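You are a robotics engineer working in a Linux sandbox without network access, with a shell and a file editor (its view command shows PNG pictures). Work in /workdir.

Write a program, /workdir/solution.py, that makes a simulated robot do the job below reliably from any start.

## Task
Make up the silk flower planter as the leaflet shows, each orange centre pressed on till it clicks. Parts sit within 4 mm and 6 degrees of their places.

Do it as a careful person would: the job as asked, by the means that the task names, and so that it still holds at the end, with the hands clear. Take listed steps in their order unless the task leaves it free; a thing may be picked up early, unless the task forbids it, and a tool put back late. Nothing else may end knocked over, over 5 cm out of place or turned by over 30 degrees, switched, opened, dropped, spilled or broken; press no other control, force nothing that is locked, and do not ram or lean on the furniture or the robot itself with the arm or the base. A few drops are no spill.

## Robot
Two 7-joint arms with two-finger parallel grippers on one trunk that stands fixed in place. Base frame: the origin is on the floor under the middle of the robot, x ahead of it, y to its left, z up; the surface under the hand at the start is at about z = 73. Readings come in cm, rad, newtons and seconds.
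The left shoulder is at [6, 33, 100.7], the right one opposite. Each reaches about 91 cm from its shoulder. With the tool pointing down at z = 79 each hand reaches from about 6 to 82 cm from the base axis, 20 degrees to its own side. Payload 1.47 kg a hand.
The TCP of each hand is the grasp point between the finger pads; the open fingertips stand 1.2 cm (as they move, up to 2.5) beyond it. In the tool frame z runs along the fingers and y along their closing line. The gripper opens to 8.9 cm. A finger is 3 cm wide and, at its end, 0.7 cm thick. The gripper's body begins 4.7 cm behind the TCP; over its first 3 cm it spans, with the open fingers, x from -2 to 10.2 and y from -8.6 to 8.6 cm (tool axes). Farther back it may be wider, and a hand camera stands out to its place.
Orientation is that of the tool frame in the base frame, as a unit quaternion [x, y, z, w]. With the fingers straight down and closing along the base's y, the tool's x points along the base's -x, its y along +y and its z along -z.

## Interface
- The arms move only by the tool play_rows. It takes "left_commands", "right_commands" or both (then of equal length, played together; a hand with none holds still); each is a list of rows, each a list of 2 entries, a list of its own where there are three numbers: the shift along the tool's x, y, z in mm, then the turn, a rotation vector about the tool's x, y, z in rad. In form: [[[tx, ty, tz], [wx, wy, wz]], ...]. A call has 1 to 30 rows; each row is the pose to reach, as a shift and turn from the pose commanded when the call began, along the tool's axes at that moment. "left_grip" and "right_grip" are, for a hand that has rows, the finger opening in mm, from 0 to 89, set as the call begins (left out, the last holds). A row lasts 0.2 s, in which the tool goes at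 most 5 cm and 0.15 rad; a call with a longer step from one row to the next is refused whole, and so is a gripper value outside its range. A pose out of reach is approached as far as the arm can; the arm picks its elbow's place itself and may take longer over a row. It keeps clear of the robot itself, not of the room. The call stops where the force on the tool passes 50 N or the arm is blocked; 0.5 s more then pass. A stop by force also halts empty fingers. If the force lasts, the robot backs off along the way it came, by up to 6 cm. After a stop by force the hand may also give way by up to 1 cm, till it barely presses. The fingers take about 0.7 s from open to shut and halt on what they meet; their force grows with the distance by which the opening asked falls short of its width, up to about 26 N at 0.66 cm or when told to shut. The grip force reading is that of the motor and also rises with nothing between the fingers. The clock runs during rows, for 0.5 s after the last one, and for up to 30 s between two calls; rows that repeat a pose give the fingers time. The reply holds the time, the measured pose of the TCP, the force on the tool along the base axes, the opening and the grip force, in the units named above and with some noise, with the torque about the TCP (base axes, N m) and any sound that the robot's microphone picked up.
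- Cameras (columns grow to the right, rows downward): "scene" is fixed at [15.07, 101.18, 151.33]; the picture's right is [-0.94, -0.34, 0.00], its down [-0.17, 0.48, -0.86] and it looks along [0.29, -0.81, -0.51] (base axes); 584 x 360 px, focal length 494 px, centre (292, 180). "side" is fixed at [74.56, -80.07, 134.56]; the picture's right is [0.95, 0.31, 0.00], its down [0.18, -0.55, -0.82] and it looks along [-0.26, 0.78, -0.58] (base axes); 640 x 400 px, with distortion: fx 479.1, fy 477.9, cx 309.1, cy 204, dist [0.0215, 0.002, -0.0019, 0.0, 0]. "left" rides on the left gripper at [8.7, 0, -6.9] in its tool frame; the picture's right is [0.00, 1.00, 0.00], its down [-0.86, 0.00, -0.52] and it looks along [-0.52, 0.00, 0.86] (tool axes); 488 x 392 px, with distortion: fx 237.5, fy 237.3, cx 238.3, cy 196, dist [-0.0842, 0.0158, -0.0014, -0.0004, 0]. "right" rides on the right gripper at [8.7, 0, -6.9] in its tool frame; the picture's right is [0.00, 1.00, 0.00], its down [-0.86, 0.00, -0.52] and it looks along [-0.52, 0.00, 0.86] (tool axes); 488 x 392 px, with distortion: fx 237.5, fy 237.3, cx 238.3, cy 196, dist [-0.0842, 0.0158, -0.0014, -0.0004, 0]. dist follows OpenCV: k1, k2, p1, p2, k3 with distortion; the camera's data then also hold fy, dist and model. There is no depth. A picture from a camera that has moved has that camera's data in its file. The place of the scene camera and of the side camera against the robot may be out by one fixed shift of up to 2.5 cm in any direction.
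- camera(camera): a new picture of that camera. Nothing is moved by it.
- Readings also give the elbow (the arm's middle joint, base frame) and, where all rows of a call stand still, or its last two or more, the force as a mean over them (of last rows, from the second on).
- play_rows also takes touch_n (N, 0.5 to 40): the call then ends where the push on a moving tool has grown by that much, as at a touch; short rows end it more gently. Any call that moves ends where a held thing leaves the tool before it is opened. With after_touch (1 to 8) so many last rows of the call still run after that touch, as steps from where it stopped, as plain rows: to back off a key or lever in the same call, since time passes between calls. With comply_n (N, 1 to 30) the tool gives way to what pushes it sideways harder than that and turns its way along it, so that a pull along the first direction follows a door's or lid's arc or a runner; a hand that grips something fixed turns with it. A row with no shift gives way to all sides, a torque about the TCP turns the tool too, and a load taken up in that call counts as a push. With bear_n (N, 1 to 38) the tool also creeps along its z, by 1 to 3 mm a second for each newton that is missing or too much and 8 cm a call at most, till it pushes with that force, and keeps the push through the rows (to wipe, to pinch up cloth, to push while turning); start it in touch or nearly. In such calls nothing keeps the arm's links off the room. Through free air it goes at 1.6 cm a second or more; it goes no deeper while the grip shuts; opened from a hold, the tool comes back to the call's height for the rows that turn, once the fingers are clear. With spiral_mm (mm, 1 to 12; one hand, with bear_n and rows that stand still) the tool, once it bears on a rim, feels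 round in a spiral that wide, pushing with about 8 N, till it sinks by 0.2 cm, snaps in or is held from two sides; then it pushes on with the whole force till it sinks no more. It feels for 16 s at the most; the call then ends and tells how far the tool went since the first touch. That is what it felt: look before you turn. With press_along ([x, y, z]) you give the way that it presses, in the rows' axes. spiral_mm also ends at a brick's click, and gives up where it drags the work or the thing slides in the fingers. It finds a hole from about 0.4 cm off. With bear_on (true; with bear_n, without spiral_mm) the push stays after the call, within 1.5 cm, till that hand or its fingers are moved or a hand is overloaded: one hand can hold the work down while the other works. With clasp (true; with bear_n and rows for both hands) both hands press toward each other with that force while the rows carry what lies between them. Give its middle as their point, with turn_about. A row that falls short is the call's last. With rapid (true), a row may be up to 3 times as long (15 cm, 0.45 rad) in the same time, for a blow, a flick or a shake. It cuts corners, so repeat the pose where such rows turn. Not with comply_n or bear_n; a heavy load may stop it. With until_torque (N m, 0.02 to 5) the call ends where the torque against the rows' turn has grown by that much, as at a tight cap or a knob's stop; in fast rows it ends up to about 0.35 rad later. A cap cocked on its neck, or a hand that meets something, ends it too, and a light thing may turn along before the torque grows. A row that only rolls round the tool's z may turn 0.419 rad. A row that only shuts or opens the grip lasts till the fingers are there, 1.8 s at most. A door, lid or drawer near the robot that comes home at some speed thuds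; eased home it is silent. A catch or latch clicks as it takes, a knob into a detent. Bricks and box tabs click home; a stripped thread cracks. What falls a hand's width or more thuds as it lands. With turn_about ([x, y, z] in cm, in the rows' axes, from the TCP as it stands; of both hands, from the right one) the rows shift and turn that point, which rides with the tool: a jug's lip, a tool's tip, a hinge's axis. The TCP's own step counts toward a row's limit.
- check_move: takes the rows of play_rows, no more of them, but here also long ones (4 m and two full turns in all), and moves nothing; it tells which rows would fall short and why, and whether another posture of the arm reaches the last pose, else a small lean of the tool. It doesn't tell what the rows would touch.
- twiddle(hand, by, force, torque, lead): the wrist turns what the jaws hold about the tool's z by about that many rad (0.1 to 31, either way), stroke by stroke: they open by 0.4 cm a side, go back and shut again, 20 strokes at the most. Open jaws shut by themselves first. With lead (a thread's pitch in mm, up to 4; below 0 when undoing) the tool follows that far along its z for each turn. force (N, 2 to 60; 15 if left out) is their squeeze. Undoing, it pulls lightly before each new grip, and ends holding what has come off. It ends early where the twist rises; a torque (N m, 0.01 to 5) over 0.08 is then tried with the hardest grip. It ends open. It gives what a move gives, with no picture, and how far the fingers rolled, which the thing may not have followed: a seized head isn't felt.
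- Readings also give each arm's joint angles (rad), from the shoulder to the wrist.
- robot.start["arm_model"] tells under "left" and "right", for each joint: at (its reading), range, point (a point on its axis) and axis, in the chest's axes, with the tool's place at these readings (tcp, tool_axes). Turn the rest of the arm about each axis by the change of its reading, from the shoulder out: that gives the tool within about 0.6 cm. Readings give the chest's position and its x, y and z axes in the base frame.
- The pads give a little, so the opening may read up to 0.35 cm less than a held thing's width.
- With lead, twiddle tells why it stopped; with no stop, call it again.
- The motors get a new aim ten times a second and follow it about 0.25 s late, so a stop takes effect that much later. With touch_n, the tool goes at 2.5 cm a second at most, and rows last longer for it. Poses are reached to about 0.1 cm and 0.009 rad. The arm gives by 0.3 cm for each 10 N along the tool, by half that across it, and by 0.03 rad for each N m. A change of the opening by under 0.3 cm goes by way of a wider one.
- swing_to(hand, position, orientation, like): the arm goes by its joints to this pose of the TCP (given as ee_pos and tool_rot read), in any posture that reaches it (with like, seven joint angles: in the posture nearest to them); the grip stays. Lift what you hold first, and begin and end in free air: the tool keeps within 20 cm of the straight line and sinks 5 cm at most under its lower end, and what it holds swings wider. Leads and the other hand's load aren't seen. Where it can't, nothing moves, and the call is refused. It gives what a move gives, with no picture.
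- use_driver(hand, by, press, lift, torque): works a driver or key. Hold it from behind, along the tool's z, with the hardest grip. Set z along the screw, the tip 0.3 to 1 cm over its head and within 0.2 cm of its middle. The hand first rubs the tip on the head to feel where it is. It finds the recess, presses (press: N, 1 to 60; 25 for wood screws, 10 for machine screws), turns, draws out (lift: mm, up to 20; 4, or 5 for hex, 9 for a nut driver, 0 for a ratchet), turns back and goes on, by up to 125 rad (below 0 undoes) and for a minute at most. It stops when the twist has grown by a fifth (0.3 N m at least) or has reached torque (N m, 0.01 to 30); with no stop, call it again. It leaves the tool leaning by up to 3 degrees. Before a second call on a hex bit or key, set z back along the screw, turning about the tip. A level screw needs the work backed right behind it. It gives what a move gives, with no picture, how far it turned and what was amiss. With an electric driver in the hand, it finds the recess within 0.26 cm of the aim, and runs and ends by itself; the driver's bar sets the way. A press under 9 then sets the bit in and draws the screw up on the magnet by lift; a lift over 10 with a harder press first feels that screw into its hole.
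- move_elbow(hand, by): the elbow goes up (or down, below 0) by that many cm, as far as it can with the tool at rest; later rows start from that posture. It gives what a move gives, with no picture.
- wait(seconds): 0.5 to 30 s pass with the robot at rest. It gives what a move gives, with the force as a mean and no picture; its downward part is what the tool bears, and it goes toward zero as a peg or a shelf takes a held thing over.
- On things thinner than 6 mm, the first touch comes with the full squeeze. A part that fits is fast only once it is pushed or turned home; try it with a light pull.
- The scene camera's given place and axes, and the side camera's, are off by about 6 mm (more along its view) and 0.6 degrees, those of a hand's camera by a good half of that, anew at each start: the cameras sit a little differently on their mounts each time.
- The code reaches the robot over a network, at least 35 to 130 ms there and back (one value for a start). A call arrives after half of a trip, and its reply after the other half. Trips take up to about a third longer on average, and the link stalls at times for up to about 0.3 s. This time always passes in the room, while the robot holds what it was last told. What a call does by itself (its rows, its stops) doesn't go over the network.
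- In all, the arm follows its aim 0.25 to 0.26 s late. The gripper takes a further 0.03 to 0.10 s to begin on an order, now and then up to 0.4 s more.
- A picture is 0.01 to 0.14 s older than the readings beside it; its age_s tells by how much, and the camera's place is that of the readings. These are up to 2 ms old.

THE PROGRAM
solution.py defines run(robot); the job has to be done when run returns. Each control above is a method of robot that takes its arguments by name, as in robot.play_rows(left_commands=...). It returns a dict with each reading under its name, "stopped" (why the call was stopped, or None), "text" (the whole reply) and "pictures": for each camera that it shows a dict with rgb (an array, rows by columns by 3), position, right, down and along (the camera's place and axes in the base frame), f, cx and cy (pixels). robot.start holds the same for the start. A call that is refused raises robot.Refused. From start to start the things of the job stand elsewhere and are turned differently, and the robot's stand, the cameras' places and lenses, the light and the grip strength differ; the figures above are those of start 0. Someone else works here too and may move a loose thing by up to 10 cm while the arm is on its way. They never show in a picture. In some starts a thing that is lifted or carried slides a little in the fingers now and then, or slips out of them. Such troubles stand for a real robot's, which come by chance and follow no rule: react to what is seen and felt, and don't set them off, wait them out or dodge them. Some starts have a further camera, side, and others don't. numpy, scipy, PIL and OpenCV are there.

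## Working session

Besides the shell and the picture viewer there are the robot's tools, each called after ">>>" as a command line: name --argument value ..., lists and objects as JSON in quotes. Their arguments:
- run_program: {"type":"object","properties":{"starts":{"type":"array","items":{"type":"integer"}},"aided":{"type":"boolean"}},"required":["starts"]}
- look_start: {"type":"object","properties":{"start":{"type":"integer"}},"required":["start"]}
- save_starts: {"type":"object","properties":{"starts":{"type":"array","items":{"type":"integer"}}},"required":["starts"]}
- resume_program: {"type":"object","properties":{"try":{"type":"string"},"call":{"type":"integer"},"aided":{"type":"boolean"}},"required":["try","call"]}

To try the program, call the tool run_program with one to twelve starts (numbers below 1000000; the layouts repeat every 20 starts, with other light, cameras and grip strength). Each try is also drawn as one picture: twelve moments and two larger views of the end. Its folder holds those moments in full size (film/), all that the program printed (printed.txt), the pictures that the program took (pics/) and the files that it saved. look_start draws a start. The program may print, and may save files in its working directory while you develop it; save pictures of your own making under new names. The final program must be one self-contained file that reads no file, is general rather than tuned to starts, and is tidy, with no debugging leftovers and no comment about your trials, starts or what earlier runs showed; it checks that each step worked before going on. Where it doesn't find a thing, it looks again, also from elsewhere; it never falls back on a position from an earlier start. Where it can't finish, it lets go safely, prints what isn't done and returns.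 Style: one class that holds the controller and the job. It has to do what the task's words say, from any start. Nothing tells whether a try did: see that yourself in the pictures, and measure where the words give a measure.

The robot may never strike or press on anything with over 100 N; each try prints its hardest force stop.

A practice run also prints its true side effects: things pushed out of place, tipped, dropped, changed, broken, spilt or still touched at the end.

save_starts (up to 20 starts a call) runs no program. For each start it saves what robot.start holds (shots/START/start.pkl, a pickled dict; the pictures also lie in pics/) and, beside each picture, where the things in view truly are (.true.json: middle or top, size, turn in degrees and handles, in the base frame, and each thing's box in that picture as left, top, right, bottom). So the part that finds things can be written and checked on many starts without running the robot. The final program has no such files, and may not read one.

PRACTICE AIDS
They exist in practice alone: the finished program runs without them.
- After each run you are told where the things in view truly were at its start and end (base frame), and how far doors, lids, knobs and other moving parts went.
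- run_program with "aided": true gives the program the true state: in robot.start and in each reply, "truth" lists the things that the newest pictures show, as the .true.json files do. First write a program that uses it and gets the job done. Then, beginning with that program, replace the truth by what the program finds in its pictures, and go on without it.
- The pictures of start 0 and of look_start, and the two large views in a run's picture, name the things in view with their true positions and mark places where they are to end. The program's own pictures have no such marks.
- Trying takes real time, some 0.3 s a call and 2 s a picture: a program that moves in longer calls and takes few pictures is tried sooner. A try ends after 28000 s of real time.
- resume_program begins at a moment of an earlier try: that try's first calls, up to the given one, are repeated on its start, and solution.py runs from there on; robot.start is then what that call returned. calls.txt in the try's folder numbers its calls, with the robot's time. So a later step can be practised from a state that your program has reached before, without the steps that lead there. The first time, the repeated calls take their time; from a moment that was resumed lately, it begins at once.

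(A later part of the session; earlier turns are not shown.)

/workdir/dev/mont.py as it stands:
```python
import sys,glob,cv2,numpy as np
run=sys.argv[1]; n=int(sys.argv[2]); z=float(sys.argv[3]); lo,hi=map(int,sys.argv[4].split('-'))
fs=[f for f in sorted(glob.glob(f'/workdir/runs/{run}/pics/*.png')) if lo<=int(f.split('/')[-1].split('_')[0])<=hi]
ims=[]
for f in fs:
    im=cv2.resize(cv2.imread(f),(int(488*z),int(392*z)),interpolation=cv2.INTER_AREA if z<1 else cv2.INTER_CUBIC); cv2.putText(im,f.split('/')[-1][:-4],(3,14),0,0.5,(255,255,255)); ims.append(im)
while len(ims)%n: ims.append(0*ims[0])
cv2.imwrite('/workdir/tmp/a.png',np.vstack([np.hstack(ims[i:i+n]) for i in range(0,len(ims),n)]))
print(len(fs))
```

```bash
cd /workdir && sed -n 1400,1700p solution.py
```

```text
        worth -= 0.5 * (abs(pitch) > STEEP) * np.maximum([40, 4] - spots[:, :2] * [1, SIDE[self.hand]], 0).sum(axis=1)
        for shunned in self.shunned[self.hand]:
            worth -= 4 * np.exp(-np.linalg.norm(spots[:, :2] - shunned[:2], axis=1) / 8)
        lying = pitch != held.pitch and part.kind not in HUBS
        grips = [grip for grip in self.grips(part.kind) if not grip.pitch and (lying or not grip.turn)]
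        options = []
        for index in np.argsort(-worth)[:400:2]:
            poses = self.poses_for(hold, spots[index] + rise * UP)
            cost, pose = self.best_pose(self.hand, poses, terrain, (held.width, held.opening), 3.5, load=load)
            if np.isfinite(cost) and len(options) < 60:
                axes = tool_axes(pose[3:])
                there = Record(kind=part.kind, hole=None, hemmed=0, at=pose[:3] + axes @ held.foot if lying else spots[index],
                               axes=axes @ held.axes if lying else spin(pose[3] + held.turn))
                again = [min(self.grasp(there, grip, terrain)[0], 20 if lying else 6) for grip in grips]
                options.append((cost - worth[index] + (min(again) if lying else sum(again)), pose))
        return min(options, key=lambda option: option[0])[1] if options else None

    def set_down(self):
        """Puts the held part on the table, as upright as the hand can turn it."""
        held, start = self.held, self.pose[self.hand]
        pitch = self.release_pitch()
        for rise in (0, 1.5, 3.0):
            pose = self.resting_pose(pitch, rise)
            if pose is not None:
                break
        else:
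            raise RuntimeError(f"there is no room to set the {held.part.kind} down")
        self.travel(raised(pose, 1.2), then=[pose])
        self.slide(raised(pose, -0.4), 0.1, touch=2.5)
        self.check_hold()
        self.let_go(wider=0.8 if pitch == held.pitch else 2.5)
        held.part.moves += 1
        held.part.lost = not held.sure or rise > 0
        if abs(pitch) > STEEP:
            self.try_travel(raised(start, 4.0))

    def feel_in(self, pose, target):
        """Lowers the held part to the pose, or so far in that it will sink home by itself. Returns whether it did.

        Each touch short of that tells where the opening is not, and on a hole's chamfer, how far off it is.
        """
        kind = self.held.part.kind
        form = KINDS[kind]
        rest = self.table + form.seat + self.held.drop
        grid = np.stack(np.meshgrid(*[np.arange(-0.7, 0.71, 0.025)] * 2, indexing="ij"), -1)
        prior = np.exp(-np.linalg.norm(grid @ spin(pose[3])[:2, :2] / [0.15, 0.1], axis=-1))
        catch = 0.08 if kind in PICKS else 0.14
        level, shoulder, misses = self.entry(kind), self.table + STEM_SHOULDER, []
        threaded = shoulder - 0.6 if kind == "leaf" else level - (1.3 if kind in PICKS else 0.6)
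        self.heard = ""
        for _ in range(18 if kind in (*PICKS, "leaf") else 10):
            belief = prior.copy()
            if misses:
                off = np.array([np.linalg.norm(grid - miss[:2], axis=-1) for miss in misses])
                belief *= np.prod(1 - 0.9 * np.exp(-(off / catch) ** 4), axis=0)
                if kind in PICKS:
                    rims = np.array(misses)[:, 2, None, None] + np.maximum(0.35 - off, 0)
                    belief *= np.prod(0.05 + np.exp(-0.5 * ((rims - rims.mean(0)) / 0.06) ** 2), axis=0)
            shift = grid[np.unravel_index(ndimage.gaussian_filter(belief, 0.7 * catch / 0.025).argmax(), belief.shape)]
            trial = pose + np.r_[shift, 0, 0, 0, 0]
            self.settle(raised(trial, level - rest + 0.45))
            if kind == "leaf" and level == self.entry(kind) and self.slide(raised(trial, shoulder - rest + 0.45), 0.15, touch=2.5):
                level, catch, misses = shoulder, 0.1, []
                self.settle(raised(trial, level - rest + 0.45))
            if not self.reading["stopped"]:
                self.slide(raised(trial, -0.3 * (not self.held.drop)), 0.12, touch=5 if kind in PICKS else 2.5)
            foot = self.foot()
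            if kind == "centre" and foot[2] < level - 0.25 and self.press_home(trial):
                return True
            self.check_hold()
            if kind != "centre" and foot[2] < threaded:
                return True
            if foot[2] < level - 0.8:
                catch, level, misses = 0.08, foot[2], []
            misses.append(np.r_[(foot - target)[:2], foot[2]])
            self.slide(raised(self.pose[self.hand], 0.5))
            if self.shifted():
                break
        self.slide(raised(trial, self.entry(kind) - rest + 1.5), 0.5)
        self.check_hold()
        return False

    def press_home(self, pose):
        """Presses the held centre down, harder each time and at last with a higher grip. Returns whether it clicked."""
        for force in (12, 17, 22, 22):
            if "snap" in self.heard:
                break
            self.slide(raised(pose, -0.9), 0.06, touch=force)
            if "snap" not in self.heard:
                self.slide(raised(pose, 0.05))
                if force > 20 and self.foot()[2] < self.entry("centre"):
                    self.set_fingers(self.held.width + 0.6)
                    self.slide(raised(pose, 0.2))
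                    self.set_fingers(self.held.shut)
        return "snap" in self.heard

    def planter_amiss(self, view):
        """Whether the view shows something foreign where the planter's moss should be, or moss beyond its ends."""
        x, y = np.mgrid[-3:3.1:0.5, -16:16.1:0.5]
        points = self.planter.at + np.dstack([x, y, np.full_like(x, PLANTER_TOP)]) @ spin(self.planter.yaw).T
        in_sight = self.sample(view, view.open, points)
        table, moss, *colours = (self.sample(view, self.mask(view, colour), points) for colour in ("table", "moss", *COLOURS))
        foreign = in_sight - np.max([moss, *colours], axis=0) + 3 * table
        inside = abs(y) <= 11
        return foreign[inside].sum() > 0.2 * in_sight[inside].sum() or moss[abs(y) > 13].sum() > 30

    def follow_planter(self):
        """Looks anew where the planter and its flowers stand. Returns whether any of them has moved."""
        terrain = self.terrain(extra=[self.planter.at + revolved((16, 0), (16, 17))])
        top = self.planter.at + PLANTER_TOP * UP
        views = [view for yaw in (0, 50, 110) for view in self.look(top, yaw * SIDE[self.hand], 24, 36, terrain, None)]
        placed, moved = [part for part in self.parts if part.hole], False
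        for at, across in [*self.mossy(views), *self.mossy(views, 1.0), *self.mossy(views, 2.0)][:1]:
            turn = wrapped(across - self.planter.yaw, 180)
            if 1.5 < np.linalg.norm(at - self.planter.at) + abs(turn) / 5 < 25:
                for part in placed:
                    part.at, part.axes = at + spin(turn) @ (part.at - self.planter.at), spin(turn) @ part.axes
                self.planter, moved = Record(at=at, yaw=self.planter.yaw + turn), True
        for flower in filter(None, map(self.built, FLOWERS)):
            seen = max((self.measure(part, views) for part in flower), key=lambda seen: seen.overlap)
            shift = (seen.at - flower[0].at) * [1, 1, 0]
            if seen.overlap > 0.5 and (moved or np.linalg.norm(shift) > 0.3):
                moved = True
                for part in flower:
                    part.at = part.at + shift
        return moved

    def slip(self, view):
        """How far the held part's foot shows from where it should be, as far as the view tells that."""
        kind, foot, axes = self.held.part.kind, self.foot(), self.tool(self.hand)[1]
        if kind in PICKS:
            across = np.linspace(-1.1, 1.1, 89)
            points = foot + np.linspace(0.4, 1.4, 11)[:, None, None] * UP + across[:, None] * axes[:, 1]
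            stick = self.sample(view, self.mask(view, "green"), points).mean(0)
            return 0.85 * axes[:, 1] * (across @ stick / stick.sum() if 0.28 < stick.mean() < 0.46 else 0)
        if kind not in HUBS:
            return np.zeros(3)
        guess = foot + HUBS[kind][0] * UP
        middle, unround = self.round_middle(view, guess, *HUBS[kind][1:], 0.3)
        if kind == "leaf":
            ahead = heading(self.pose[self.hand][3])
            return 0.8 * ahead * ((middle - guess) @ ahead) * (unround < 0.55)
        return (middle - guess) * (unround < 0.3)

    def install(self, holes, doubting=True):
        """Puts the held part in the one of these holes that it reaches best, or leaves it in the hand."""
        held = self.held
        kind, form = held.part.kind, KINDS[held.part.kind]
        settings = [(*self.setting(kind, held, hole, self.terrain(self.built(hole))), hole) for hole in holes]
        cost, pose, hole = min(settings, key=lambda setting: setting[0])
        if not np.isfinite(cost) or abs(held.pitch) > 70:
            return
        self.travel(raised(pose, self.hover(kind) - self.table - form.seat - held.drop), then=[pose])
        if self.shifted():
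            raise RuntimeError(f"the {kind} has shifted in the fingers")
        view = self.photograph()
        if doubting and self.planter_amiss(view):
            self.follow_planter()
            return self.install(holes, False)
        if kind in PICKS:
            target, unround = self.round_middle(view, self.hole(hole), 0.6, 1.15, 0.45)
            target = self.hole(hole) if unround > 0.3 else target
        else:
            target = min(self.built(hole), key=lambda part: part.at[2]).at
        slip = self.slip(view)
        held.foot = held.foot + slip @ self.tool(self.hand)[1]
        pose[:3] += (target - self.hole(hole)) * [1, 1, 0] - slip
        if not self.feel_in(pose, target):
            if doubting and self.follow_planter():
                return self.install(holes, False)
            held.sure = False
            raise RuntimeError(f"the {kind} would not go into its place")
        self.let_go(hole)
        held.part.at[:2], held.part.moves = target[:2], 0
        self.shunned = {hand: [] for hand in SIDE}

    def straighten(self, part, error):
        """Turns a leaf pair or the bow into line with the planter by pushing on its wings with the open fingers."""
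        away = wrapped(self.planter.yaw, 180)
        level, half_width = WING_EDGES[part.kind]
        opening, back = (5.2, 2.6) if abs(error) < 25 else (3.4, 4.2)
        edge = part.at + level * UP - (half_width + back) * heading(away)
        poses = []
        for pitch in (45, -45, 52, -52, 38, -38):
            angles = (away + 180 * (pitch < 0), pitch, 0)
            end = [np.sign(pitch) * 1.5 - 0.6 / np.sin(np.radians(pitch)), 0, fingertip(opening)]
            poses.append(np.r_[edge - tool_axes(angles) @ end, angles])
        terrain = self.terrain([part])
        ways = [(*self.best_pose(hand, poses, terrain, (opening,), 3.0, np.arange(6) // 2 + 0.5 * (hand != self.hand)), hand)
                for hand in SIDE]
        cost, start, hand = min(ways, key=lambda way: way[0])
        part.moves += 1 if np.isfinite(cost) else 4
        if not np.isfinite(cost):
            return
        self.use(hand)
        forward, sideways = np.r_[heading(away), 0, 0, 0], np.r_[heading(away + 90), 0, 0, 0]
        self.travel(raised(start, 1.5), opening, [start])
        self.slide(start, 0.4, touch=2.5)
        if abs(error) < 55:
            self.settle(start + 0.3 * forward)
            self.slide(start + (back + 0.12) * forward, 0.12, touch=2.5)
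        elif self.slide(start + (back - 1.4) * forward, 0.2, touch=2.5):
            self.slide(start + (back - 1.4) * forward - 4.5 * np.sign(error) * sideways, 0.2, touch=2.5)
        self.slide(self.pose[hand] - back * forward, 0.5)
        self.slide(raised(self.pose[hand], 2.0))

    # ---------------------------------------------------------------- the job

    def open_holes(self, kind):
        """The holes that still lack a part of this kind."""
        return [hole for hole in (["bow"] if kind == "bow" else FLOWERS) if all(part.kind != kind for part in self.built(hole))]

    def fetch(self, kind):
        """Brings one part of a kind to its place, or does what has to come before that."""
        holes = self.open_holes(kind)
        plan = self.plan_rescue(kind, holes) or kind in ("bow", "stem", "leaf") and self.plan_clearing() or self.plan_next(kind, holes)
        self.pick(plan.part, plan.grip)
        if plan.holes:
            self.install(plan.holes)

    def review(self, kind):
        """Looks the planter over after a step and straightens one thing that has turned. Returns whether all was well."""
        views = self.look(self.planter.at + 8 * UP, wrapped(self.planter.yaw, 180), 20 if kind in ("bow", "stem", "leaf") else 38,
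                          27, self.terrain())
        if views and self.planter_amiss(views[0]) and self.follow_planter():
            return False
        for part in self.parts * len(views):
            if part.hole and part.kind == kind != "centre" and part.moves < 2 and self.share(part, views[0], part.colour) < 0.3:
                part.moves += 1
                self.lose(part, "is not in its place")
            if part.hole and part.kind in LENGTHS:
                seen = max((self.measure(part, views, 1.5, turn) for turn in (0, 45, 90, 135)), key=lambda seen: seen.overlap)
                error = wrapped(bearing(seen.axes[:, 0]) - self.planter.yaw - 90, 180)
                if seen.overlap > 0.5:
                    part.axes = seen.axes
                    if abs(error) > (3.3 if part.kind == "leaf" else 4) and part.moves < 4:
                        self.straighten(part, error)
                        return False
        return True

    def do_step(self, kind):
        """Puts all parts of a kind in their places, and goes on from each mishap till one keeps coming back."""
        mishaps = Counter()
        for _ in range(80):
            lost = [part for part in self.parts if part.lost]
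            try:
                if self.clutter is None:
                    self.survey()
                elif self.held:
                    self.set_down()
                elif lost:
                    self.locate(lost[0])
                elif self.open_holes(kind):
                    self.fetch(kind)
                elif self.review(kind):
                    return
            except (RuntimeError, self.robot.Refused) as mishap:
                case = str(mishap), len(self.open_holes(kind))
                mishaps[case] += 3 if str(mishap).endswith("not found") else 1
                if mishaps[case] > 5:
                    raise RuntimeError(mishap) from None
        raise RuntimeError(f"the {kind} step did not come to an end")

    def leave(self):
        """Puts down what the hand may still hold and takes the hand clear."""
        if self.held:
            try:
                self.set_down()
            except RuntimeError:
                self.slide(raised(self.pose[self.hand], self.table - self.foot()[2]), 0.3, touch=3)
                self.let_go()
        self.park()

    def make_up(self):
        steps = list(KINDS)
        try:
            while steps:
                self.do_step(steps[0])
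                steps.pop(0)
            print("The planter is made up.")
        except (RuntimeError, self.robot.Refused) as trouble:
            print(f"Stopped because {trouble}. Steps not done: {', '.join(steps)}.")
        try:
            self.leave()
        except (RuntimeError, self.robot.Refused) as trouble:
            print(f"The hand could not be parked: {trouble}.")


def run(robot):
    PlanterMaker(robot).make_up()
```

```bash
cd /workdir && sed -n 288,312p runs/041_start3030/calls.txt; python dev/mont.py 041_start3030 7 0.46 358-479
```

```text
288 480.1 s check_move
289 483.4 s play_rows
290 483.5 s camera
291 483.7 s check_move
292 486.7 s play_rows
293 487.5 s play_rows
294 487.6 s camera
295 489.7 s play_rows
296 491.1 s play_rows
297 493.4 s play_rows
298 495.2 s check_move
299 497.7 s play_rows
300 498.9 s play_rows
301 499.1 s check_move
302 503.1 s play_rows
303 506.9 s swing_to
304 507.2 s check_move
305 510.8 s play_rows
306 510.9 s camera
307 511.1 s check_move
308 512.8 s play_rows
309 512.9 s camera
310 513.1 s check_move
311 517.7 s play_rows
312 517.8 s camera
35
```

View /workdir/tmp/a.png

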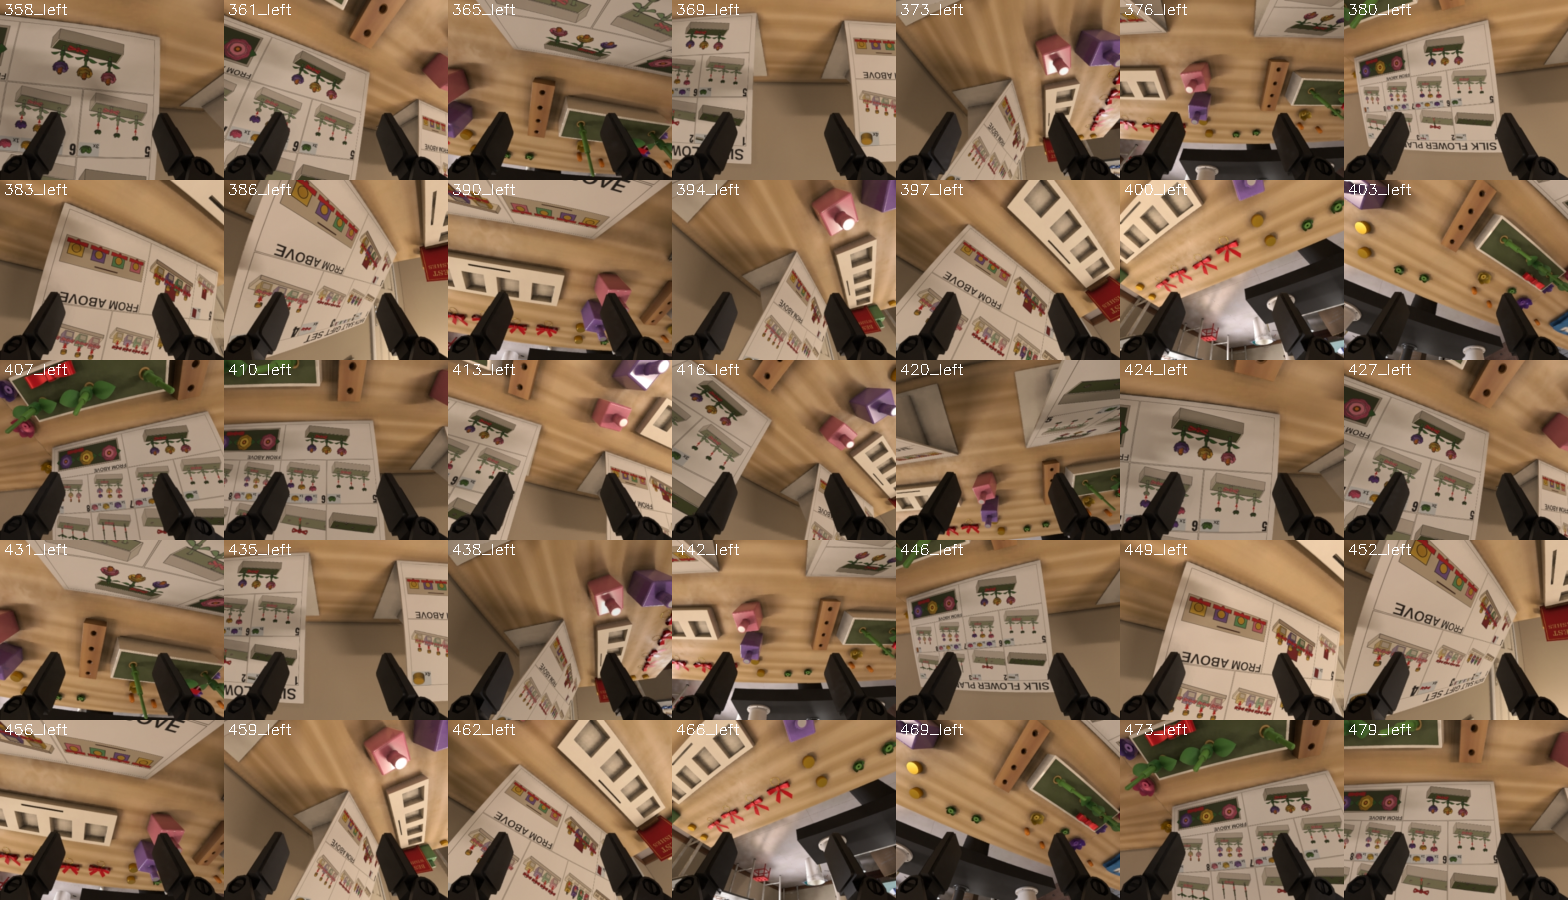

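```bash
cd /workdir && cat > solution.py <<'EOF'
def run(robot):
    s = robot.start
    print(s["stopped"], {k: v for k, v in s.items() if k.startswith("left") or k in ("heard", "time")})
    for cam in ("left", "scene"):
        r = robot.camera(camera=cam)
        t = r.get("truth")
        print([x for x in (t if isinstance(t, list) else [t]) if "leaf" in str(x)[:200]])
EOF
```

```text
(no output)
```

>>> resume_program --try "041_start3030" --call 299 --aided true

```text
start 3030: the program ran to its end; ended at 498 s after 2 calls; force stops 0; side effects: none; picture: runs/042_start3030/film.png
truly, at the start (base frame, cm): flower planter middle [59.4, -8.8, 75.4], turned -91.0 degrees; flower stem middle [57.4, 9.0, 80.0], turned -90.0 degrees; leaf pair middle [46.3, 18.1, 73.7], turned 108.0 degrees; flower calyx middle [37.8, 18.1, 73.5], turned 73.0 degrees; large pink petal cup middle [64.6, -29.2, 74.0], turned -150.0 degrees; small pink petal cup middle [37.8, -36.2, 74.0], turned -112.0 degrees; flower stem middle [61.2, 9.0, 80.0], turned -90.0 degrees; leaf pair middle [56.0, 16.6, 73.7], turned 10.0 degrees; flower calyx middle [38.9, 10.4, 73.5], turned 134.0 degrees; large yellow petal cup middle [80.6, -33.2, 74.0], turned 59.0 degrees; small yellow petal cup middle [48.6, -5.0, 74.0], turned 89.0 degrees; flower stem middle [65.0, 9.0, 80.0], turned -90.0 degrees; leaf pair middle [76.4, 20.3, 73.7], turned -2.0 degrees; flower calyx middle [48.9, -17.2, 73.5], turned -83.0 degrees; large purple petal cup middle [47.2, -25.2, 74.0], turned 98.0 degrees; small purple petal cup middle [56.3, -26.2, 74.0], turned 30.0 degrees
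truly, at the end (base frame, cm): flower planter middle [59.4, -8.8, 75.4], turned -91.0 degrees; flower stem middle [60.4, 0.0, 81.0], turned -110.0 degrees; leaf pair middle [60.3, -8.9, 80.8], turned 89.0 degrees; flower calyx middle [37.8, 18.1, 73.5], turned 73.0 degrees; large pink petal cup middle [64.6, -29.2, 74.0], turned -150.0 degrees; small pink petal cup middle [37.8, -36.2, 74.0], turned -112.0 degrees; flower stem middle [60.3, -8.8, 81.0], turned -120.0 degrees; leaf pair middle [60.0, -17.7, 80.8], turned -92.0 degrees; flower calyx middle [38.9, 10.4, 73.5], turned 134.0 degrees; large yellow petal cup middle [80.6, -33.2, 74.0], turned 59.0 degrees; small yellow petal cup middle [48.6, -5.0, 74.0], turned 89.0 degrees; flower stem middle [60.0, -17.6, 81.0], turned -130.0 degrees; leaf pair middle [80.4, 8.4, 74.6], turned 2.0 degrees; flower calyx middle [48.9, -17.2, 73.5], turned -83.0 degrees; large purple petal cup middle [47.2, -25.2, 74.0], turned 98.0 degrees; small purple petal cup middle [56.3, -26.2, 74.0], turned 30.0 degrees
stopped in row 10 (left hand): the held thing left the tool; the commanded pose is now the measured one {'time': 497.7, 'left_ee_pos': [71.08, 21.77, 92.32], 'left_tool_rot': [0.827, -0.331, 0.424, 0.165], 'left_ft_force': [-0.2, 0.0, 0.4], 'left_moment': [0.02, 0.01, 0.03], 'left_grip_width': 2.22, 'left_gripper_force': 0.0, 'left_joint angles': [-0.901, 0.768, 1.143, 2.03, 0.29, 0.03, -1.203], 'left_elbow': [23.38, 47.2, 120.4], "left joints allow a turn about the tool's z of": [2.967, -4.887], 'heard': 'thud'}
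[{'name': 'leaf pair', 'centre': [60.3, -8.9, 80.8], 'size': [8.4, 2.4, 1.4], 'yaw': 89.0, 'tilt': 0, 'foot_top_z': [80.1, 81.5]}, {'name': 'leaf pair', 'centre': [60.0, -17.7, 80.8], 'size': [8.4, 2.4, 1.4], 'yaw': -92.0, 'tilt': 0, 'foot_top_z': [80.1, 81.5]}, {'name': 'leaf pair', 'centre': [80.4, 8.4, 74.6], 'size': [8.4, 2.4, 1.4], 'yaw': 2.0, 'tilt': 127, 'foot_top_z': [73.2, 76.0]}]
[{'name': 'leaf pair', 'centre': [60.3, -8.9, 80.8], 'size': [8.4, 2.4, 1.4], 'yaw': 89.0, 'tilt': 0, 'foot_top_z': [80.1, 81.5]}, {'name': 'leaf pair', 'centre': [60.0, -17.7, 80.8], 'size': [8.4, 2.4, 1.4], 'yaw': -92.0, 'tilt': 0, 'foot_top_z': [80.1, 81.5]}, {'name': 'leaf pair', 'centre': [80.4, 8.4, 74.6], 'size': [8.4, 2.4, 1.4], 'yaw': 2.0, 'tilt': 127, 'foot_top_z': [73.2, 76.0]}]
```

>>> resume_program --try "041_start3030" --call 297 --aided true

```text
start 3030: the program ran to its end; ended at 494 s after 2 calls; force stops 0; side effects: flo leaves2 is still touched; picture: runs/043_start3030/film.png
truly, at the start (base frame, cm): flower planter middle [59.4, -8.8, 75.4], turned -91.0 degrees; flower stem middle [57.4, 9.0, 80.0], turned -90.0 degrees; leaf pair middle [46.3, 18.1, 73.7], turned 108.0 degrees; flower calyx middle [37.8, 18.1, 73.5], turned 73.0 degrees; large pink petal cup middle [64.6, -29.2, 74.0], turned -150.0 degrees; small pink petal cup middle [37.8, -36.2, 74.0], turned -112.0 degrees; flower stem middle [61.2, 9.0, 80.0], turned -90.0 degrees; leaf pair middle [56.0, 16.6, 73.7], turned 10.0 degrees; flower calyx middle [38.9, 10.4, 73.5], turned 134.0 degrees; large yellow petal cup middle [80.6, -33.2, 74.0], turned 59.0 degrees; small yellow petal cup middle [48.6, -5.0, 74.0], turned 89.0 degrees; flower stem middle [65.0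, 9.0, 80.0], turned -90.0 degrees; leaf pair middle [76.4, 20.3, 73.7], turned -2.0 degrees; flower calyx middle [48.9, -17.2, 73.5], turned -83.0 degrees; large purple petal cup middle [47.2, -25.2, 74.0], turned 98.0 degrees; small purple petal cup middle [56.3, -26.2, 74.0], turned 30.0 degrees
truly, at the end (base frame, cm): flower planter middle [59.4, -8.8, 75.4], turned -91.0 degrees; flower stem middle [60.4, 0.0, 81.0], turned -110.0 degrees; leaf pair middle [60.3, -8.9, 80.8], turned 89.0 degrees; flower calyx middle [37.8, 18.1, 73.5], turned 73.0 degrees; large pink petal cup middle [64.6, -29.2, 74.0], turned -150.0 degrees; small pink petal cup middle [37.8, -36.2, 74.0], turned -112.0 degrees; flower stem middle [60.3, -8.8, 81.0], turned -120.0 degrees; leaf pair middle [60.0, -17.7, 80.8], turned -92.0 degrees; flower calyx middle [38.9, 10.4, 73.5], turned 134.0 degrees; large yellow petal cup middle [80.6, -33.2, 74.0], turned 59.0 degrees; small yellow petal cup middle [48.6, -5.0, 74.0], turned 89.0 degrees; flower stem middle [60.0, -17.6, 81.0], turned -130.0 degrees; leaf pair middle [84.8, 20.5, 76.8], turned -1.0 degrees; flower calyx middle [48.9, -17.2, 73.5], turned -83.0 degrees; large purple petal cup middle [47.2, -25.2, 74.0], turned 98.0 degrees; small purple petal cup middle [56.3, -26.2, 74.0], turned 30.0 degrees
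None {'time': 493.4, 'left_ee_pos': [81.2, 21.67, 78.9], 'left_tool_rot': [0.832, -0.319, 0.424, 0.163], 'left_ft_force': [-0.5, 0.4, 0.0], 'left_moment': [-0.02, -0.03, 0.02], 'left_grip_width': 2.5, 'left_gripper_force': 9.8, 'left_joint angles': [-0.525, 1.196, 0.867, 1.501, 0.211, 0.056, -1.295], 'left_elbow': [32.78, 43.8, 108.4], "left joints allow a turn about the tool's z of": [2.618, -5.061]}
[{'name': 'leaf pair', 'centre': [60.3, -8.9, 80.8], 'size': [8.4, 2.4, 1.4], 'yaw': 89.0, 'tilt': 0, 'foot_top_z': [80.1, 81.5]}, {'name': 'leaf pair', 'centre': [60.0, -17.7, 80.8], 'size': [8.4, 2.4, 1.4], 'yaw': -92.0, 'tilt': 0, 'foot_top_z': [80.1, 81.5]}, {'name': 'leaf pair', 'centre': [84.8, 20.5, 76.8], 'size': [8.4, 2.4, 1.4], 'yaw': -1.0, 'tilt': 1, 'foot_top_z': [76.1, 77.6]}]
[{'name': 'leaf pair', 'centre': [60.3, -8.9, 80.8], 'size': [8.4, 2.4, 1.4], 'yaw': 89.0, 'tilt': 0, 'foot_top_z': [80.1, 81.5]}, {'name': 'leaf pair', 'centre': [60.0, -17.7, 80.8], 'size': [8.4, 2.4, 1.4], 'yaw': -92.0, 'tilt': 0, 'foot_top_z': [80.1, 81.5]}, {'name': 'leaf pair', 'centre': [84.8, 20.5, 76.8], 'size': [8.4, 2.4, 1.4], 'yaw': -1.0, 'tilt': 1, 'foot_top_z': [76.1, 77.6]}]
```

```bash
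cd /workdir && cp solution.py tmp/probe2.py && cp tmp/final_v9.py solution.py && ls runs | tail -4
```

```text
041_start3215
041_start3236
042_start3030
043_start3030
```

```bash
cd /workdir && cat dev/ends.py; cat tmp/t66.py; python dev/ends.py 041
```

```text
import sys,glob,os,cv2,numpy as np
tiles=[]
for run in sorted(glob.glob('/workdir/runs/'+sys.argv[1]+'_*')):
    f=sorted(glob.glob(run+'/pics/*.png'),key=lambda p:int(os.path.basename(p).split('_')[0]))[-1]
    im=cv2.imread(f); h,w=im.shape[:2]; im=im[h//2-95:h//2+85,w//2-135:w//2+125]
    im=cv2.resize(im,None,fx=1.9,fy=1.9,interpolation=cv2.INTER_CUBIC); cv2.putText(im,run.split('start')[-1],(4,18),0,0.6,(255,255,255),2); tiles.append(im)
while len(tiles)%3: tiles.append(0*tiles[0])
cv2.imwrite('/workdir/tmp/a.png',np.vstack([np.hstack(tiles[i:i+3]) for i in range(0,len(tiles),3)]))
import glob,re,os
for d in sorted(glob.glob('runs/031_*')):
    L=[l.split() for l in open(d+'/calls.txt') if re.match(r'\d+ ',l)]
    s=''.join({'camera':'C','play_rows':'p','check_move':'','swing_to':''}.get(l[3],'?') for l in L)
    cams=[i for i,c in enumerate(s) if c=='C']
    # runs of 5 or more pictures with at most 4 moves between them, after the survey: searches
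    runs=[];cur=[0]
    for k in range(1,len(cams)):
        if cams[k]-cams[k-1]<=5: cur.append(k)
        else: runs.append(cur); cur=[k]
    runs.append(cur)
    print(d[5:],len(cams),[(r[0],len(r)) for r in runs if len(r)>=6])
```

View /workdir/tmp/a.png

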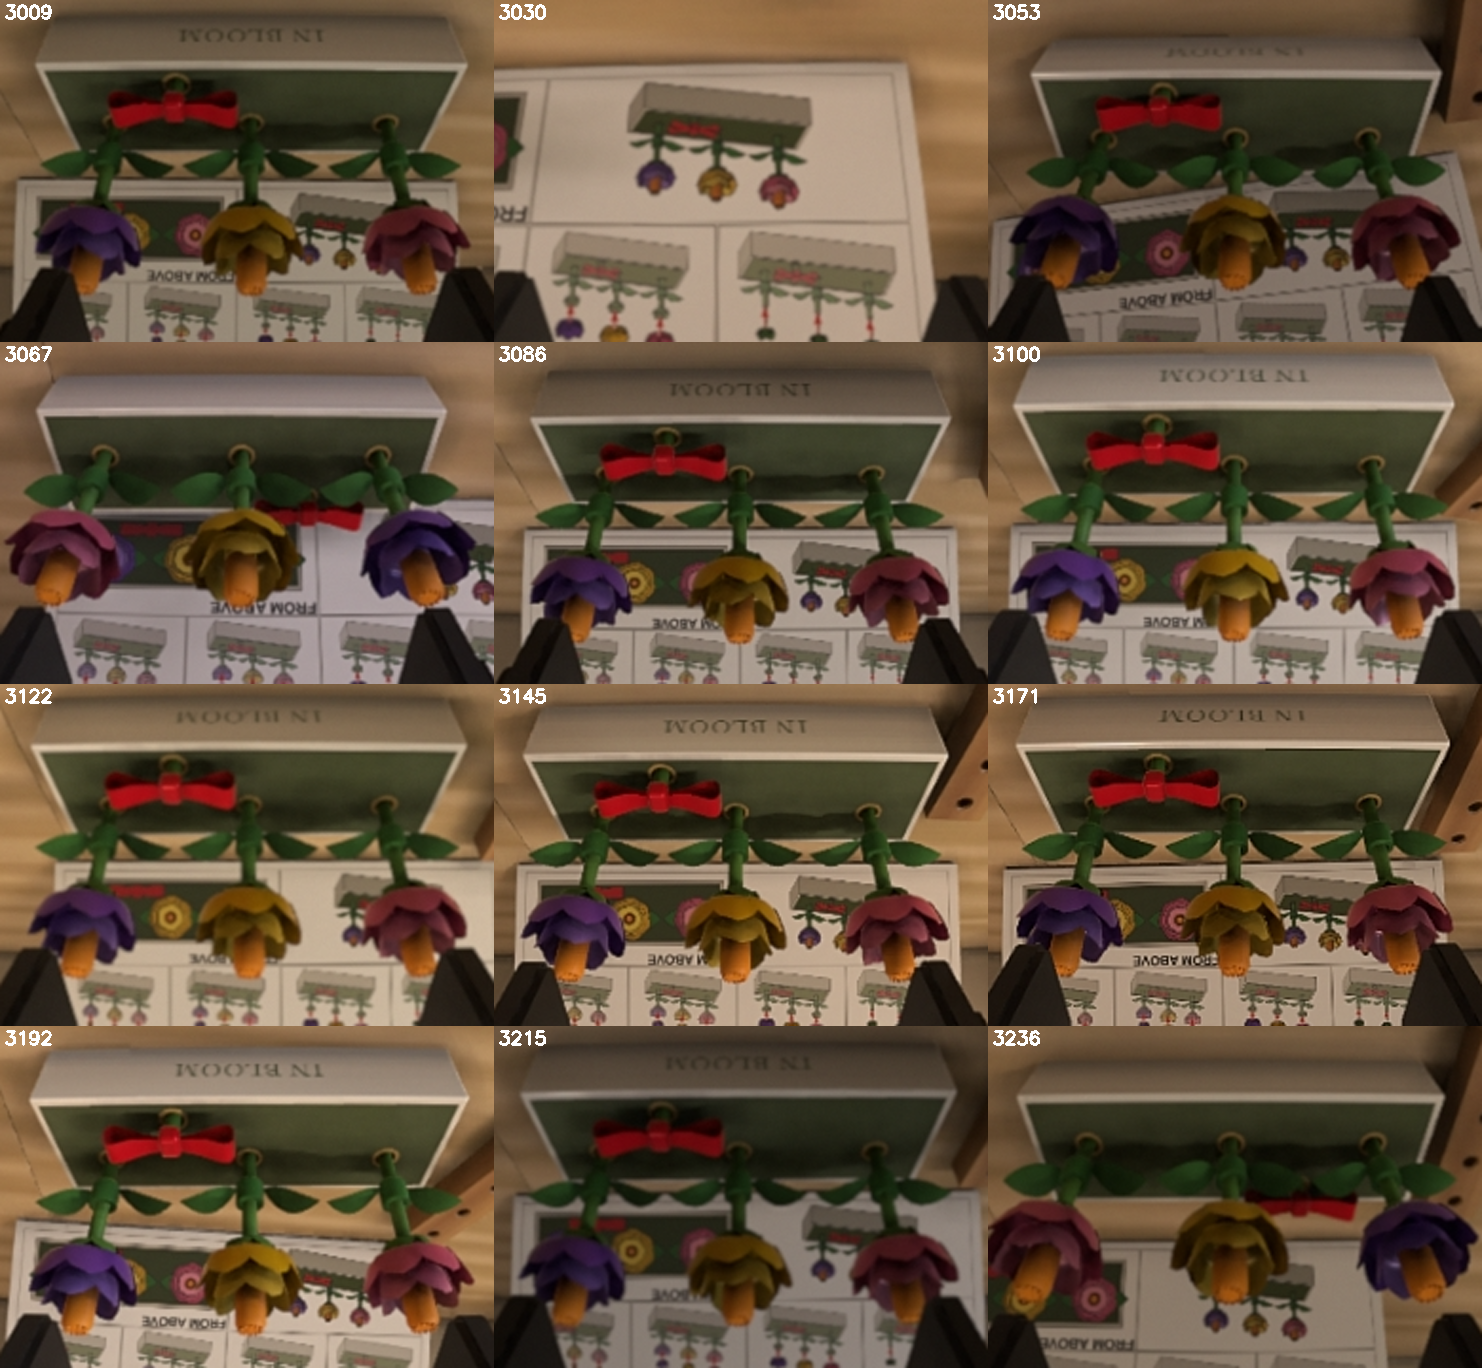

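```bash
cd /workdir && sed "s/'runs\/031_\*'/'runs\/'+__import__('sys').argv[1]+'_*'/" tmp/t66.py > dev/searches.py && python dev/searches.py 041; grep -n "log(" src/*.py | cut -c1-220; grep -l "wing" runs/*/printed.txt | wc -l; grep -h -E "wing|draw" runs/*/printed.txt | cut -c1-200 | grep -v "wing 0" | tail -40
```

```text
041_start3009 123 [(0, 27), (85, 9), (96, 7), (103, 7), (110, 8)]
041_start3030 99 [(0, 28), (45, 16), (61, 38)]
041_start3053 97 [(0, 26), (48, 11)]
041_start3067 92 [(0, 27)]
041_start3086 95 [(0, 27)]
041_start3100 94 [(0, 28)]
041_start3122 93 [(0, 27)]
041_start3145 91 [(0, 27)]
041_start3171 102 [(0, 27), (42, 11)]
041_start3192 95 [(0, 27)]
041_start3215 91 [(0, 26)]
041_start3236 123 [(0, 51), (68, 9)]
src/b_move.py:121:            log('  CHECK REFUSED')  #D
src/b_move.py:129:            log('  NO WAY', self.hand, self.pose[self.hand].round(), goal.round(), len(corners))  #D
src/b_move.py:147:        log('  RETRACED', reached, len(course), round(self.deviation(course[0]), 1))  #D
src/b_move.py:170:                log('  SWING REFUSED')  #D
src/c_see.py:14:        view = Record(hand=hand, log=np.log(rgb + 6), lens=lens, given_axes=u @ vt, masks={},
src/d_survey.py:21:            log('rings', np.round(scores, 2))  #D
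src/d_survey.py:55:        log('ring counts', [sum(view.hand == hand for view, _, _ in rings) for hand in SIDE])  #D
src/d_survey.py:133:        log('parts', [(p.kind, p.colour[:3], p.at[:2].round(1).tolist(), round(float(p.overlap), 2)) for p in self.parts])  #D
src/f_find.py:94:        log('  WAYS', [(round(float(np.degrees(np.arccos(np.clip(w.axes[2, 2], -1, 1))))), round(float(w.at[2] - self.table), 1), w.hole, round(float(w.overlap), 2)) for w in ways[:3] + [steady, tilted]]
src/f_find.py:114:                log('  BLOB', part.kind, spot.round(1), len(blob), len(close))  #D
src/f_find.py:123:                log('  FOUND', part.kind, part.at.round(1), 'tilt', round(np.degrees(np.arccos(np.clip(part.axes[2, 2], -1, 1)))), part.hole, round(best.overlap, 2), 'TRUE', nearest(self, part))  #D
src/g_hand.py:37:            log('  inspect', part.kind, (seen.at - part.at).round(2), round(wrapped(bearing(seen.axes[:, 0]) - bearing(part.axes[:, 0])), 1), round(seen.overlap, 2))  #D
src/g_hand.py:52:        log('  grasp', pose.round(1), round(cost, 1))  #D
src/g_hand.py:58:        log('  last look', round(self.share(part, view, part.colour), 2), round(self.share(part, view, "table"), 2))  #D
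src/g_hand.py:62:            log('  DOUBT AT PICK')  #D
src/g_hand.py:76:            log('  BAD GRASP', there, self.opening())  #D
src/g_hand.py:82:        log('  gripped', self.opening())  #D
src/g_hand.py:104:            log('  SIDESTEP', shifts[best][:2].round(1), caught[[0, best]].round(1))  #D
src/g_hand.py:123:        log('  DRAW', len(options), round(cost, 1), None if end is None else (end - start)[:2].round(1))  #D
src/g_hand.py:198:        log('  set down', pose.round(1), 'part pitch', round(held.pitch), 'rise', round(rise, 1))  #D
src/g_hand.py:239:            log('  probe', shift.round(2), 'foot', (foot - target)[:2].round(2), 'over seat', round(foot[2] - rest, 2), 'over entry', round(foot[2] - self.entry(kind), 2), self.heard)  #D
src/g_hand.py:261:            log('  push', force, round(self.foot()[2] - self.table - KINDS["centre"].seat, 2), self.heard)  #D
src/g_hand.py:288:            log('  moss', (at - self.planter.at).round(2), round(turn, 1))  #D
src/g_hand.py:290:                log('  PLANTER MOVED', (at - self.planter.at).round(1), round(turn, 1))  #D
src/g_hand.py:297:            log('  STEM', seen.kind, shift.round(2), round(seen.overlap, 2), nearest(self, seen))  #D
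src/g_hand.py:329:        log('  setting', hole, pose.round(1), round(cost, 1))  #D
src/g_hand.py:336:            log('  DOUBT')  #D
src/g_hand.py:341:            log('  ring', (target - self.hole(hole)).round(2), round(unround, 2))  #D
src/g_hand.py:346:        log('  slip', (slip @ spin(pose[3])).round(2), 'w', self.opening())  #D
src/g_hand.py:376:        log('  STRAIGHTEN', part.kind, part.hole, round(error, 1), hand, start, round(cost, 1))  #D
src/h_job.py:11:        log('PLAN', plan.part.kind, plan.holes, plan.part.at.round(1), plan.grip.hand, plan.grip.pitch, plan.grip.turn)  #D
src/h_job.py:30:                log('  review', part.kind, part.hole, round(error, 1), round(seen.overlap, 2), 'TRUE', nearest(self, part))  #D
src/h_job.py:56:                log('MISHAP', mishap)  #D
2
    self.swing_home()
  File "solution.py", line 353, in swing_home
    self.swing_home()
  File "solution.py", line 353, in swing_home
```

```bash
cd /workdir && cat dev/dbg.py; ls dev; ls runs/*/*.pkl | wc -l; ls -la runs/040_start2053 runs/030_* | head -40
```

```text
import pickle, copy, numpy as np
from rec import Rec
np.set_printoptions(suppress=True, linewidth=200)
R=None; D=None
def debug(robot):
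    global R,D
    R=Rec(robot); D=open('dump.pkl','wb'); return R
def log(*a):
    if R: R.log(*a)
    else: print(*a)
def dump(tag,job=None,**kw):
    if not R: return
    st={k:v for k,v in vars(job).items() if k not in ('robot','clutter','bare','reading','stains') or (tag in('survey','examine') and k in('clutter','bare','stains'))}
    st['reading']={k:v for k,v in job.reading.items() if k!='pictures'}
    pickle.dump((tag,R.n,R.npic,st,kw),D); D.flush()
def truth(job,hole):
    T=R.last_truth
    if not T: return
    h=job.hole(hole)
    log('  TRUE',[(t['name'].replace('flower ','')[:10],np.round(np.array(t['centre'][:2])-h[:2],1).tolist(),round(t['foot_top_z'][0]-73,1),t['yaw'],t['tilt']) for t in T if np.linalg.norm(np.array(t['centre'][:2])-h[:2])<3 and 'planter' not in t['name']])
def nearest(job,part):
    T=(R and R.last_truth) or []; key={'large':'large '+part.colour,'small':'small '+part.colour}.get(part.kind,part.kind)
    T=[t for t in T if key in t['name']]
    if not T: return None
    c=part.at+part.axes[:,2]*(6.5 if part.kind=='stem' else 0.6)
    t=min(T,key=lambda t:np.linalg.norm(np.array(t['centre'][:2])-c[:2]))
    yaw=round((t['yaw']-job.planter.yaw)%180-90,1)
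    return (np.round(np.array(t['centre'][:2])-c[:2],1).tolist(),round(t['foot_top_z'][0]-73,1),'yaw',yaw,'tilt',t['tilt'])
import os,json
def sabotage(job,poses):
    """practice only: lets go of the held part on the way, to exercise the recovery"""
    cfg=json.load(open('/workdir/dev/cfg.json'))
    if not R or not job.held or not job.held.sure or len(poses)<6: return poses
    if 'rng_' not in R.__dict__:
        R.__dict__['rng_']=np.random.default_rng(int(1000*abs(job.planter.at[0]))); R.__dict__['drops_']=[]
    rng=R.__dict__['rng_']; done=R.__dict__['drops_']; kind=job.held.part.kind
    if done.count(kind)>=cfg.get('each',1) or rng.random()>cfg['p'].get(kind,0): return poses
    done.append(kind); k=int(rng.integers(max(len(poses)//4,1),len(poses))); k=min(int(rng.integers(5,9)),len(poses)-1) if cfg.get('early') else k; job.play(poses[:k])
    pose=poses[k-1].copy(); tilt=pose+np.r_[0,0,0,0,rng.choice([-1,1])*rng.uniform(*cfg['tilt']),rng.normal(0,6)]
    tilt[2]+=max(job.shortfall(job.terrain(),np.linspace(pose,tilt,6),job.held.opening,2,job.held.foot[None]).max()+1,0)
    f0=job.foot()
    if job.within_reach(job.hand,tilt[None])[0]: job.slide(pose*[1,1,0,1,1,1]+tilt*[0,0,1,0,0,0]); job.slide(tilt)
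    log('SABOTAGE',kind,((job.foot()-job.planter.at)@__import__('core').spin(job.planter.yaw)).round(1),round(tilt[4]-pose[4]))
    job.set_fingers(min(job.held.width+1.5,8.9)); job.slide(job.pose[job.hand]+np.r_[0,0,3,0,0,0]); job.set_fingers(job.held.shut); job.check_hold()
    return job.steps([poses[-1]],3)
def final(job):
    T=(R and R.last_truth) or []
    P=[t for t in T if 'planter' in t['name']]
    if not P or job.planter is None: return
    Z={'stem':81.0,'leaf':80.8,'calyx':84.6,'large':86.1,'small':86.9}; out=[]; n=0
    for h in ('pink','yellow','purple','bow'):
        at=job.hole(h)
        for t in T:
            if t is P[0] or np.linalg.norm(np.array(t['centre'][:2])-at[:2])>1.5: continue
            k=[k for k in Z if k in t['name']]; n+=1; bad=[]
            if k and abs(t['centre'][2]-Z[k[0]])>0.15: bad.append(f"z{t['centre'][2]}")
            if t['tilt']>3: bad.append(f"tilt{t['tilt']}")
            if not k or k[0]=='leaf': bad.append(f"yaw{(t['yaw']-P[0]['yaw']+90)%180-90:.0f}")
            if k and k[0] in('large','small') and h not in t['name']: bad.append('COLOUR')
            if bad: out.append(h[:3]+' '+(k[0] if k else t['name'])+' '+' '.join(bad))
    log('FINAL',n,'parts;',', '.join(out))

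def fake_move(job,plan):
    """practice only: shifts the program's belief of the planter, as if the planter had been moved the other way"""
    if not R or not plan.holes: return
    cfg=json.load(open('/workdir/dev/cfg.json')); core=__import__('core')
    if not cfg.get('move') or 'moved_' in R.__dict__: return
    rng=np.random.default_rng(int(1000*abs(job.planter.at[0])))
    if plan.part.kind!=list(core.KINDS)[rng.integers(7)]: return
    R.__dict__['moved_']=1; d=rng.uniform(2,8)*core.heading(rng.uniform(0,360)); turn=rng.uniform(-5,5); at=job.planter.at+d
    for p in job.parts:
        if p.hole: p.at,p.axes=at+core.spin(turn)@(p.at-job.planter.at),core.spin(turn)@p.axes
    job.planter=core.Record(at=at,yaw=job.planter.yaw+turn); log('FAKE',d.round(1),round(turn,1))

def drill(job):
    """practice only: tips a part over in the open again and again, and lets the program stand it up"""
    cfg=json.load(open('/workdir/dev/cfg.json'))
    if not R or not cfg.get('drill'): return False
    core=__import__('core'); job.survey(); dump('survey',job=job)
    rng=np.random.default_rng(int(1000*abs(job.planter.at[0])))
    for n in range(cfg['n']):
        kind,turn=cfg['drill'][n%len(cfg['drill'])]
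        part=None
        try:
            ways=[(job.grasp(p,g,T)[0]+3*rng.random(),p,g) for p in job.loose(kind) if job.standing(p) for T in [job.surroundings(p)]
                  for g in job.grips(kind) if g.pitch==31 and not g.wing and g.turn==turn]
            cost,part,g=min(ways,key=lambda w:w[0],default=(np.inf,None,None))
            if not np.isfinite(cost): log('DRILL none',kind); continue
            job.pick(part,g); back=job.pose[job.hand]
            for pitch in ([-67,-67,-67] if not turn or rng.random()<0.4 else [-45,-45,-40]):
                pose=job.resting_pose(pitch,0.5)
                if pose is not None and job.try_travel(pose): break
            job.let_go(wider=2.0); part.lost=True; job.try_travel(core.raised(back,4.0))
        except (RuntimeError,job.robot.Refused) as m: log('DRILL setup failed',m)
        if part is None: continue
        log('DRILL START',kind,turn); fails=0
        for _ in range(16):
            try:
                if job.held: job.set_down()
                elif part.lost: job.locate(part)
                elif job.standing(part): log('DRILL OK',kind); break
                else:
                    cost,g=job.easiest_grip(part,job.surroundings(part))
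                    if not np.isfinite(cost): log('DRILL NO GRIP',kind); break
                    log('PLAN',part.kind,[],part.at.round(1),g.hand,g.pitch,g.turn); dump('drill',job=job,part=part)
                    job.pick(part,g)
            except (RuntimeError,job.robot.Refused) as m:
                log('MISHAP',m)
                if 'not found' in str(m): log('DRILL LOST',kind); job.parts.remove(part) if False else None; job.parts=[p for p in job.parts if p is not part]; break
        else: log('DRILL GAVE UP',kind)
        if job.held: job.leave()
        job.shunned={h:[] for h in core.SIDE}
    try: job.leave()
    except RuntimeError as m: log('DRILL leave',m)
    return True
__pycache__
cfg.json
core.py
data.py
dbg.py
drills.py
dry.py
ends.py
exp.py
lint.py
mont.py
off.py
patch.py
pic.py
rec.py
searches.py
show.py
summ.py
vis.py
xl.py
335
runs/030_start1749:
total 20020
drwxr-xr-x   2 agent agent     4096 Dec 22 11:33 .
drwxr-xr-x 211 agent agent    12288 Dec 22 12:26 ..
-rw-r--r--   1 agent agent    12326 Jan  1  1970 calls.txt
-rw-r--r--   1 agent agent  4864598 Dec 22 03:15 dump.pkl
-rw-r--r--   1 agent agent  1314663 Jan  1  1970 film.png
-rw-r--r--   1 agent agent    43874 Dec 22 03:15 log.txt
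-rw-r--r--   1 agent agent       24 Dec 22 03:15 printed.txt
-rw-r--r--   1 agent agent 14138864 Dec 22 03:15 rec.pkl
-rw-r--r--   1 agent agent    94826 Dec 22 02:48 solution.py

runs/030_start1769:
total 19840
drwxr-xr-x   2 agent agent     4096 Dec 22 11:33 .
drwxr-xr-x 211 agent agent    12288 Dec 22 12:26 ..
-rw-r--r--   1 agent agent    13991 Jan  1  1970 calls.txt
-rw-r--r--   1 agent agent  4850425 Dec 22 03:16 dump.pkl
-rw-r--r--   1 agent agent  1417604 Jan  1  1970 film.png
-rw-r--r--   1 agent agent    49215 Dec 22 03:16 log.txt
-rw-r--r--   1 agent agent       24 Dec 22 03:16 printed.txt
-rw-r--r--   1 agent agent 13850834 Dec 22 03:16 rec.pkl
-rw-r--r--   1 agent agent    94826 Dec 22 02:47 solution.py

runs/030_start1790:
total 37656
drwxr-xr-x   2 agent agent     4096 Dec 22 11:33 .
drwxr-xr-x 211 agent agent    12288 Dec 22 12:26 ..
-rw-r--r--   1 agent agent    14617 Jan  1  1970 calls.txt
-rw-r--r--   1 agent agent 18285254 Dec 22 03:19 dump.pkl
-rw-r--r--   1 agent agent  1451569 Jan  1  1970 film.png
-rw-r--r--   1 agent agent    49359 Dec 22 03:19 log.txt
-rw-r--r--   1 agent agent       24 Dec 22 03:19 printed.txt
-rw-r--r--   1 agent agent 18626839 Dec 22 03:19 rec.pkl
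-rw-r--r--   1 agent agent    94826 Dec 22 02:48 solution.py

runs/030_start1806:
total 17436
drwxr-xr-x   2 agent agent     4096 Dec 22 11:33 .
drwxr-xr-x 211 agent agent    12288 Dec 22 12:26 ..
```

```bash
cd /workdir && for f in $(grep -l DRAW runs/*/log.txt); do echo "== $f"; grep -B6 -A5 DRAW $f | grep -E "PLAN|grasp|gripped|DRAW|set down|MISHAP|stopped|thud" | cut -c1-150; done | head -150
```

```text
== runs/030_start1749/log.txt
  DRAW 29 1.5 [-14.   0.]
PLAN leaf ['pink'] [67.5 25.1 73. ] left 0 0
== runs/030_start1769/log.txt
  DRAW 17 2.2 [-11.   0.]
PLAN leaf ['pink'] [70.4 25.4 73. ] left 0 0
== runs/030_start1790/log.txt
  grasp [ 51.2  21.3  76.  -59.9 -31.    0. ] 8.3
  DRAW 34 0.9 [-5.8 -1.6]
PLAN leaf ['yellow'] [44.  22.5 72.9] right 0 0
== runs/030_start1806/log.txt
  DRAW 1 4.4 [1.  3.9]
  set down [ 33.2  17.2  76.1  80.  -45.    0. ] part pitch -45 rise 0
  #314 t561 l n17 [33.23, 17.18, 75.85] F [-0.1, 0.1, 0.6] w 2.39 {'touch_n': 2.5} stopped in row 17 (left hand): touch;  
== runs/033_start2086/log.txt
  DRAW 1 4.4 [1.  3.9]
  #325 t562 l n6 [65.03, 29.09, 78.91] F [0.7, 1.2, 0.4] w 2.13  stopped in row 6 (left hand): the held thing left the tool; the commanded pose is now
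MISHAP the green leaf slipped out of the fingers
== runs/034_start2009/log.txt
  DRAW 0 inf None
  set down [ 43.3  -2.   76.1 -10.   38.    0. ] part pitch 38 rise 0
  #347 t591 r n17 [43.24, -1.87, 75.91] F [-0.3, 0.9, -0.2] w 2.38 {'touch_n': 2.5} stopped in row 17 (right hand): touch;  
  DRAW 37 1.5 [-14.   0.]
PLAN leaf ['pink'] [67.5 25.2 73. ] left 0 0
== runs/035_start2009/log.txt
  DRAW 29 1.5 [-14.   0.]
PLAN leaf ['yellow'] [67.6 25.  73. ] left 0 0
== runs/035_start2086/log.txt
  DRAW 1 4.4 [1.  3.9]
  set down [ 38.9  15.7  76.1  30.  -45.    0. ] part pitch -45 rise 0
  #353 t622 l n17 [39.05, 15.71, 75.83] F [0.3, 0.3, 0.1] w 2.38 {'touch_n': 2.5} stopped in row 17 (left hand): touch;  
```

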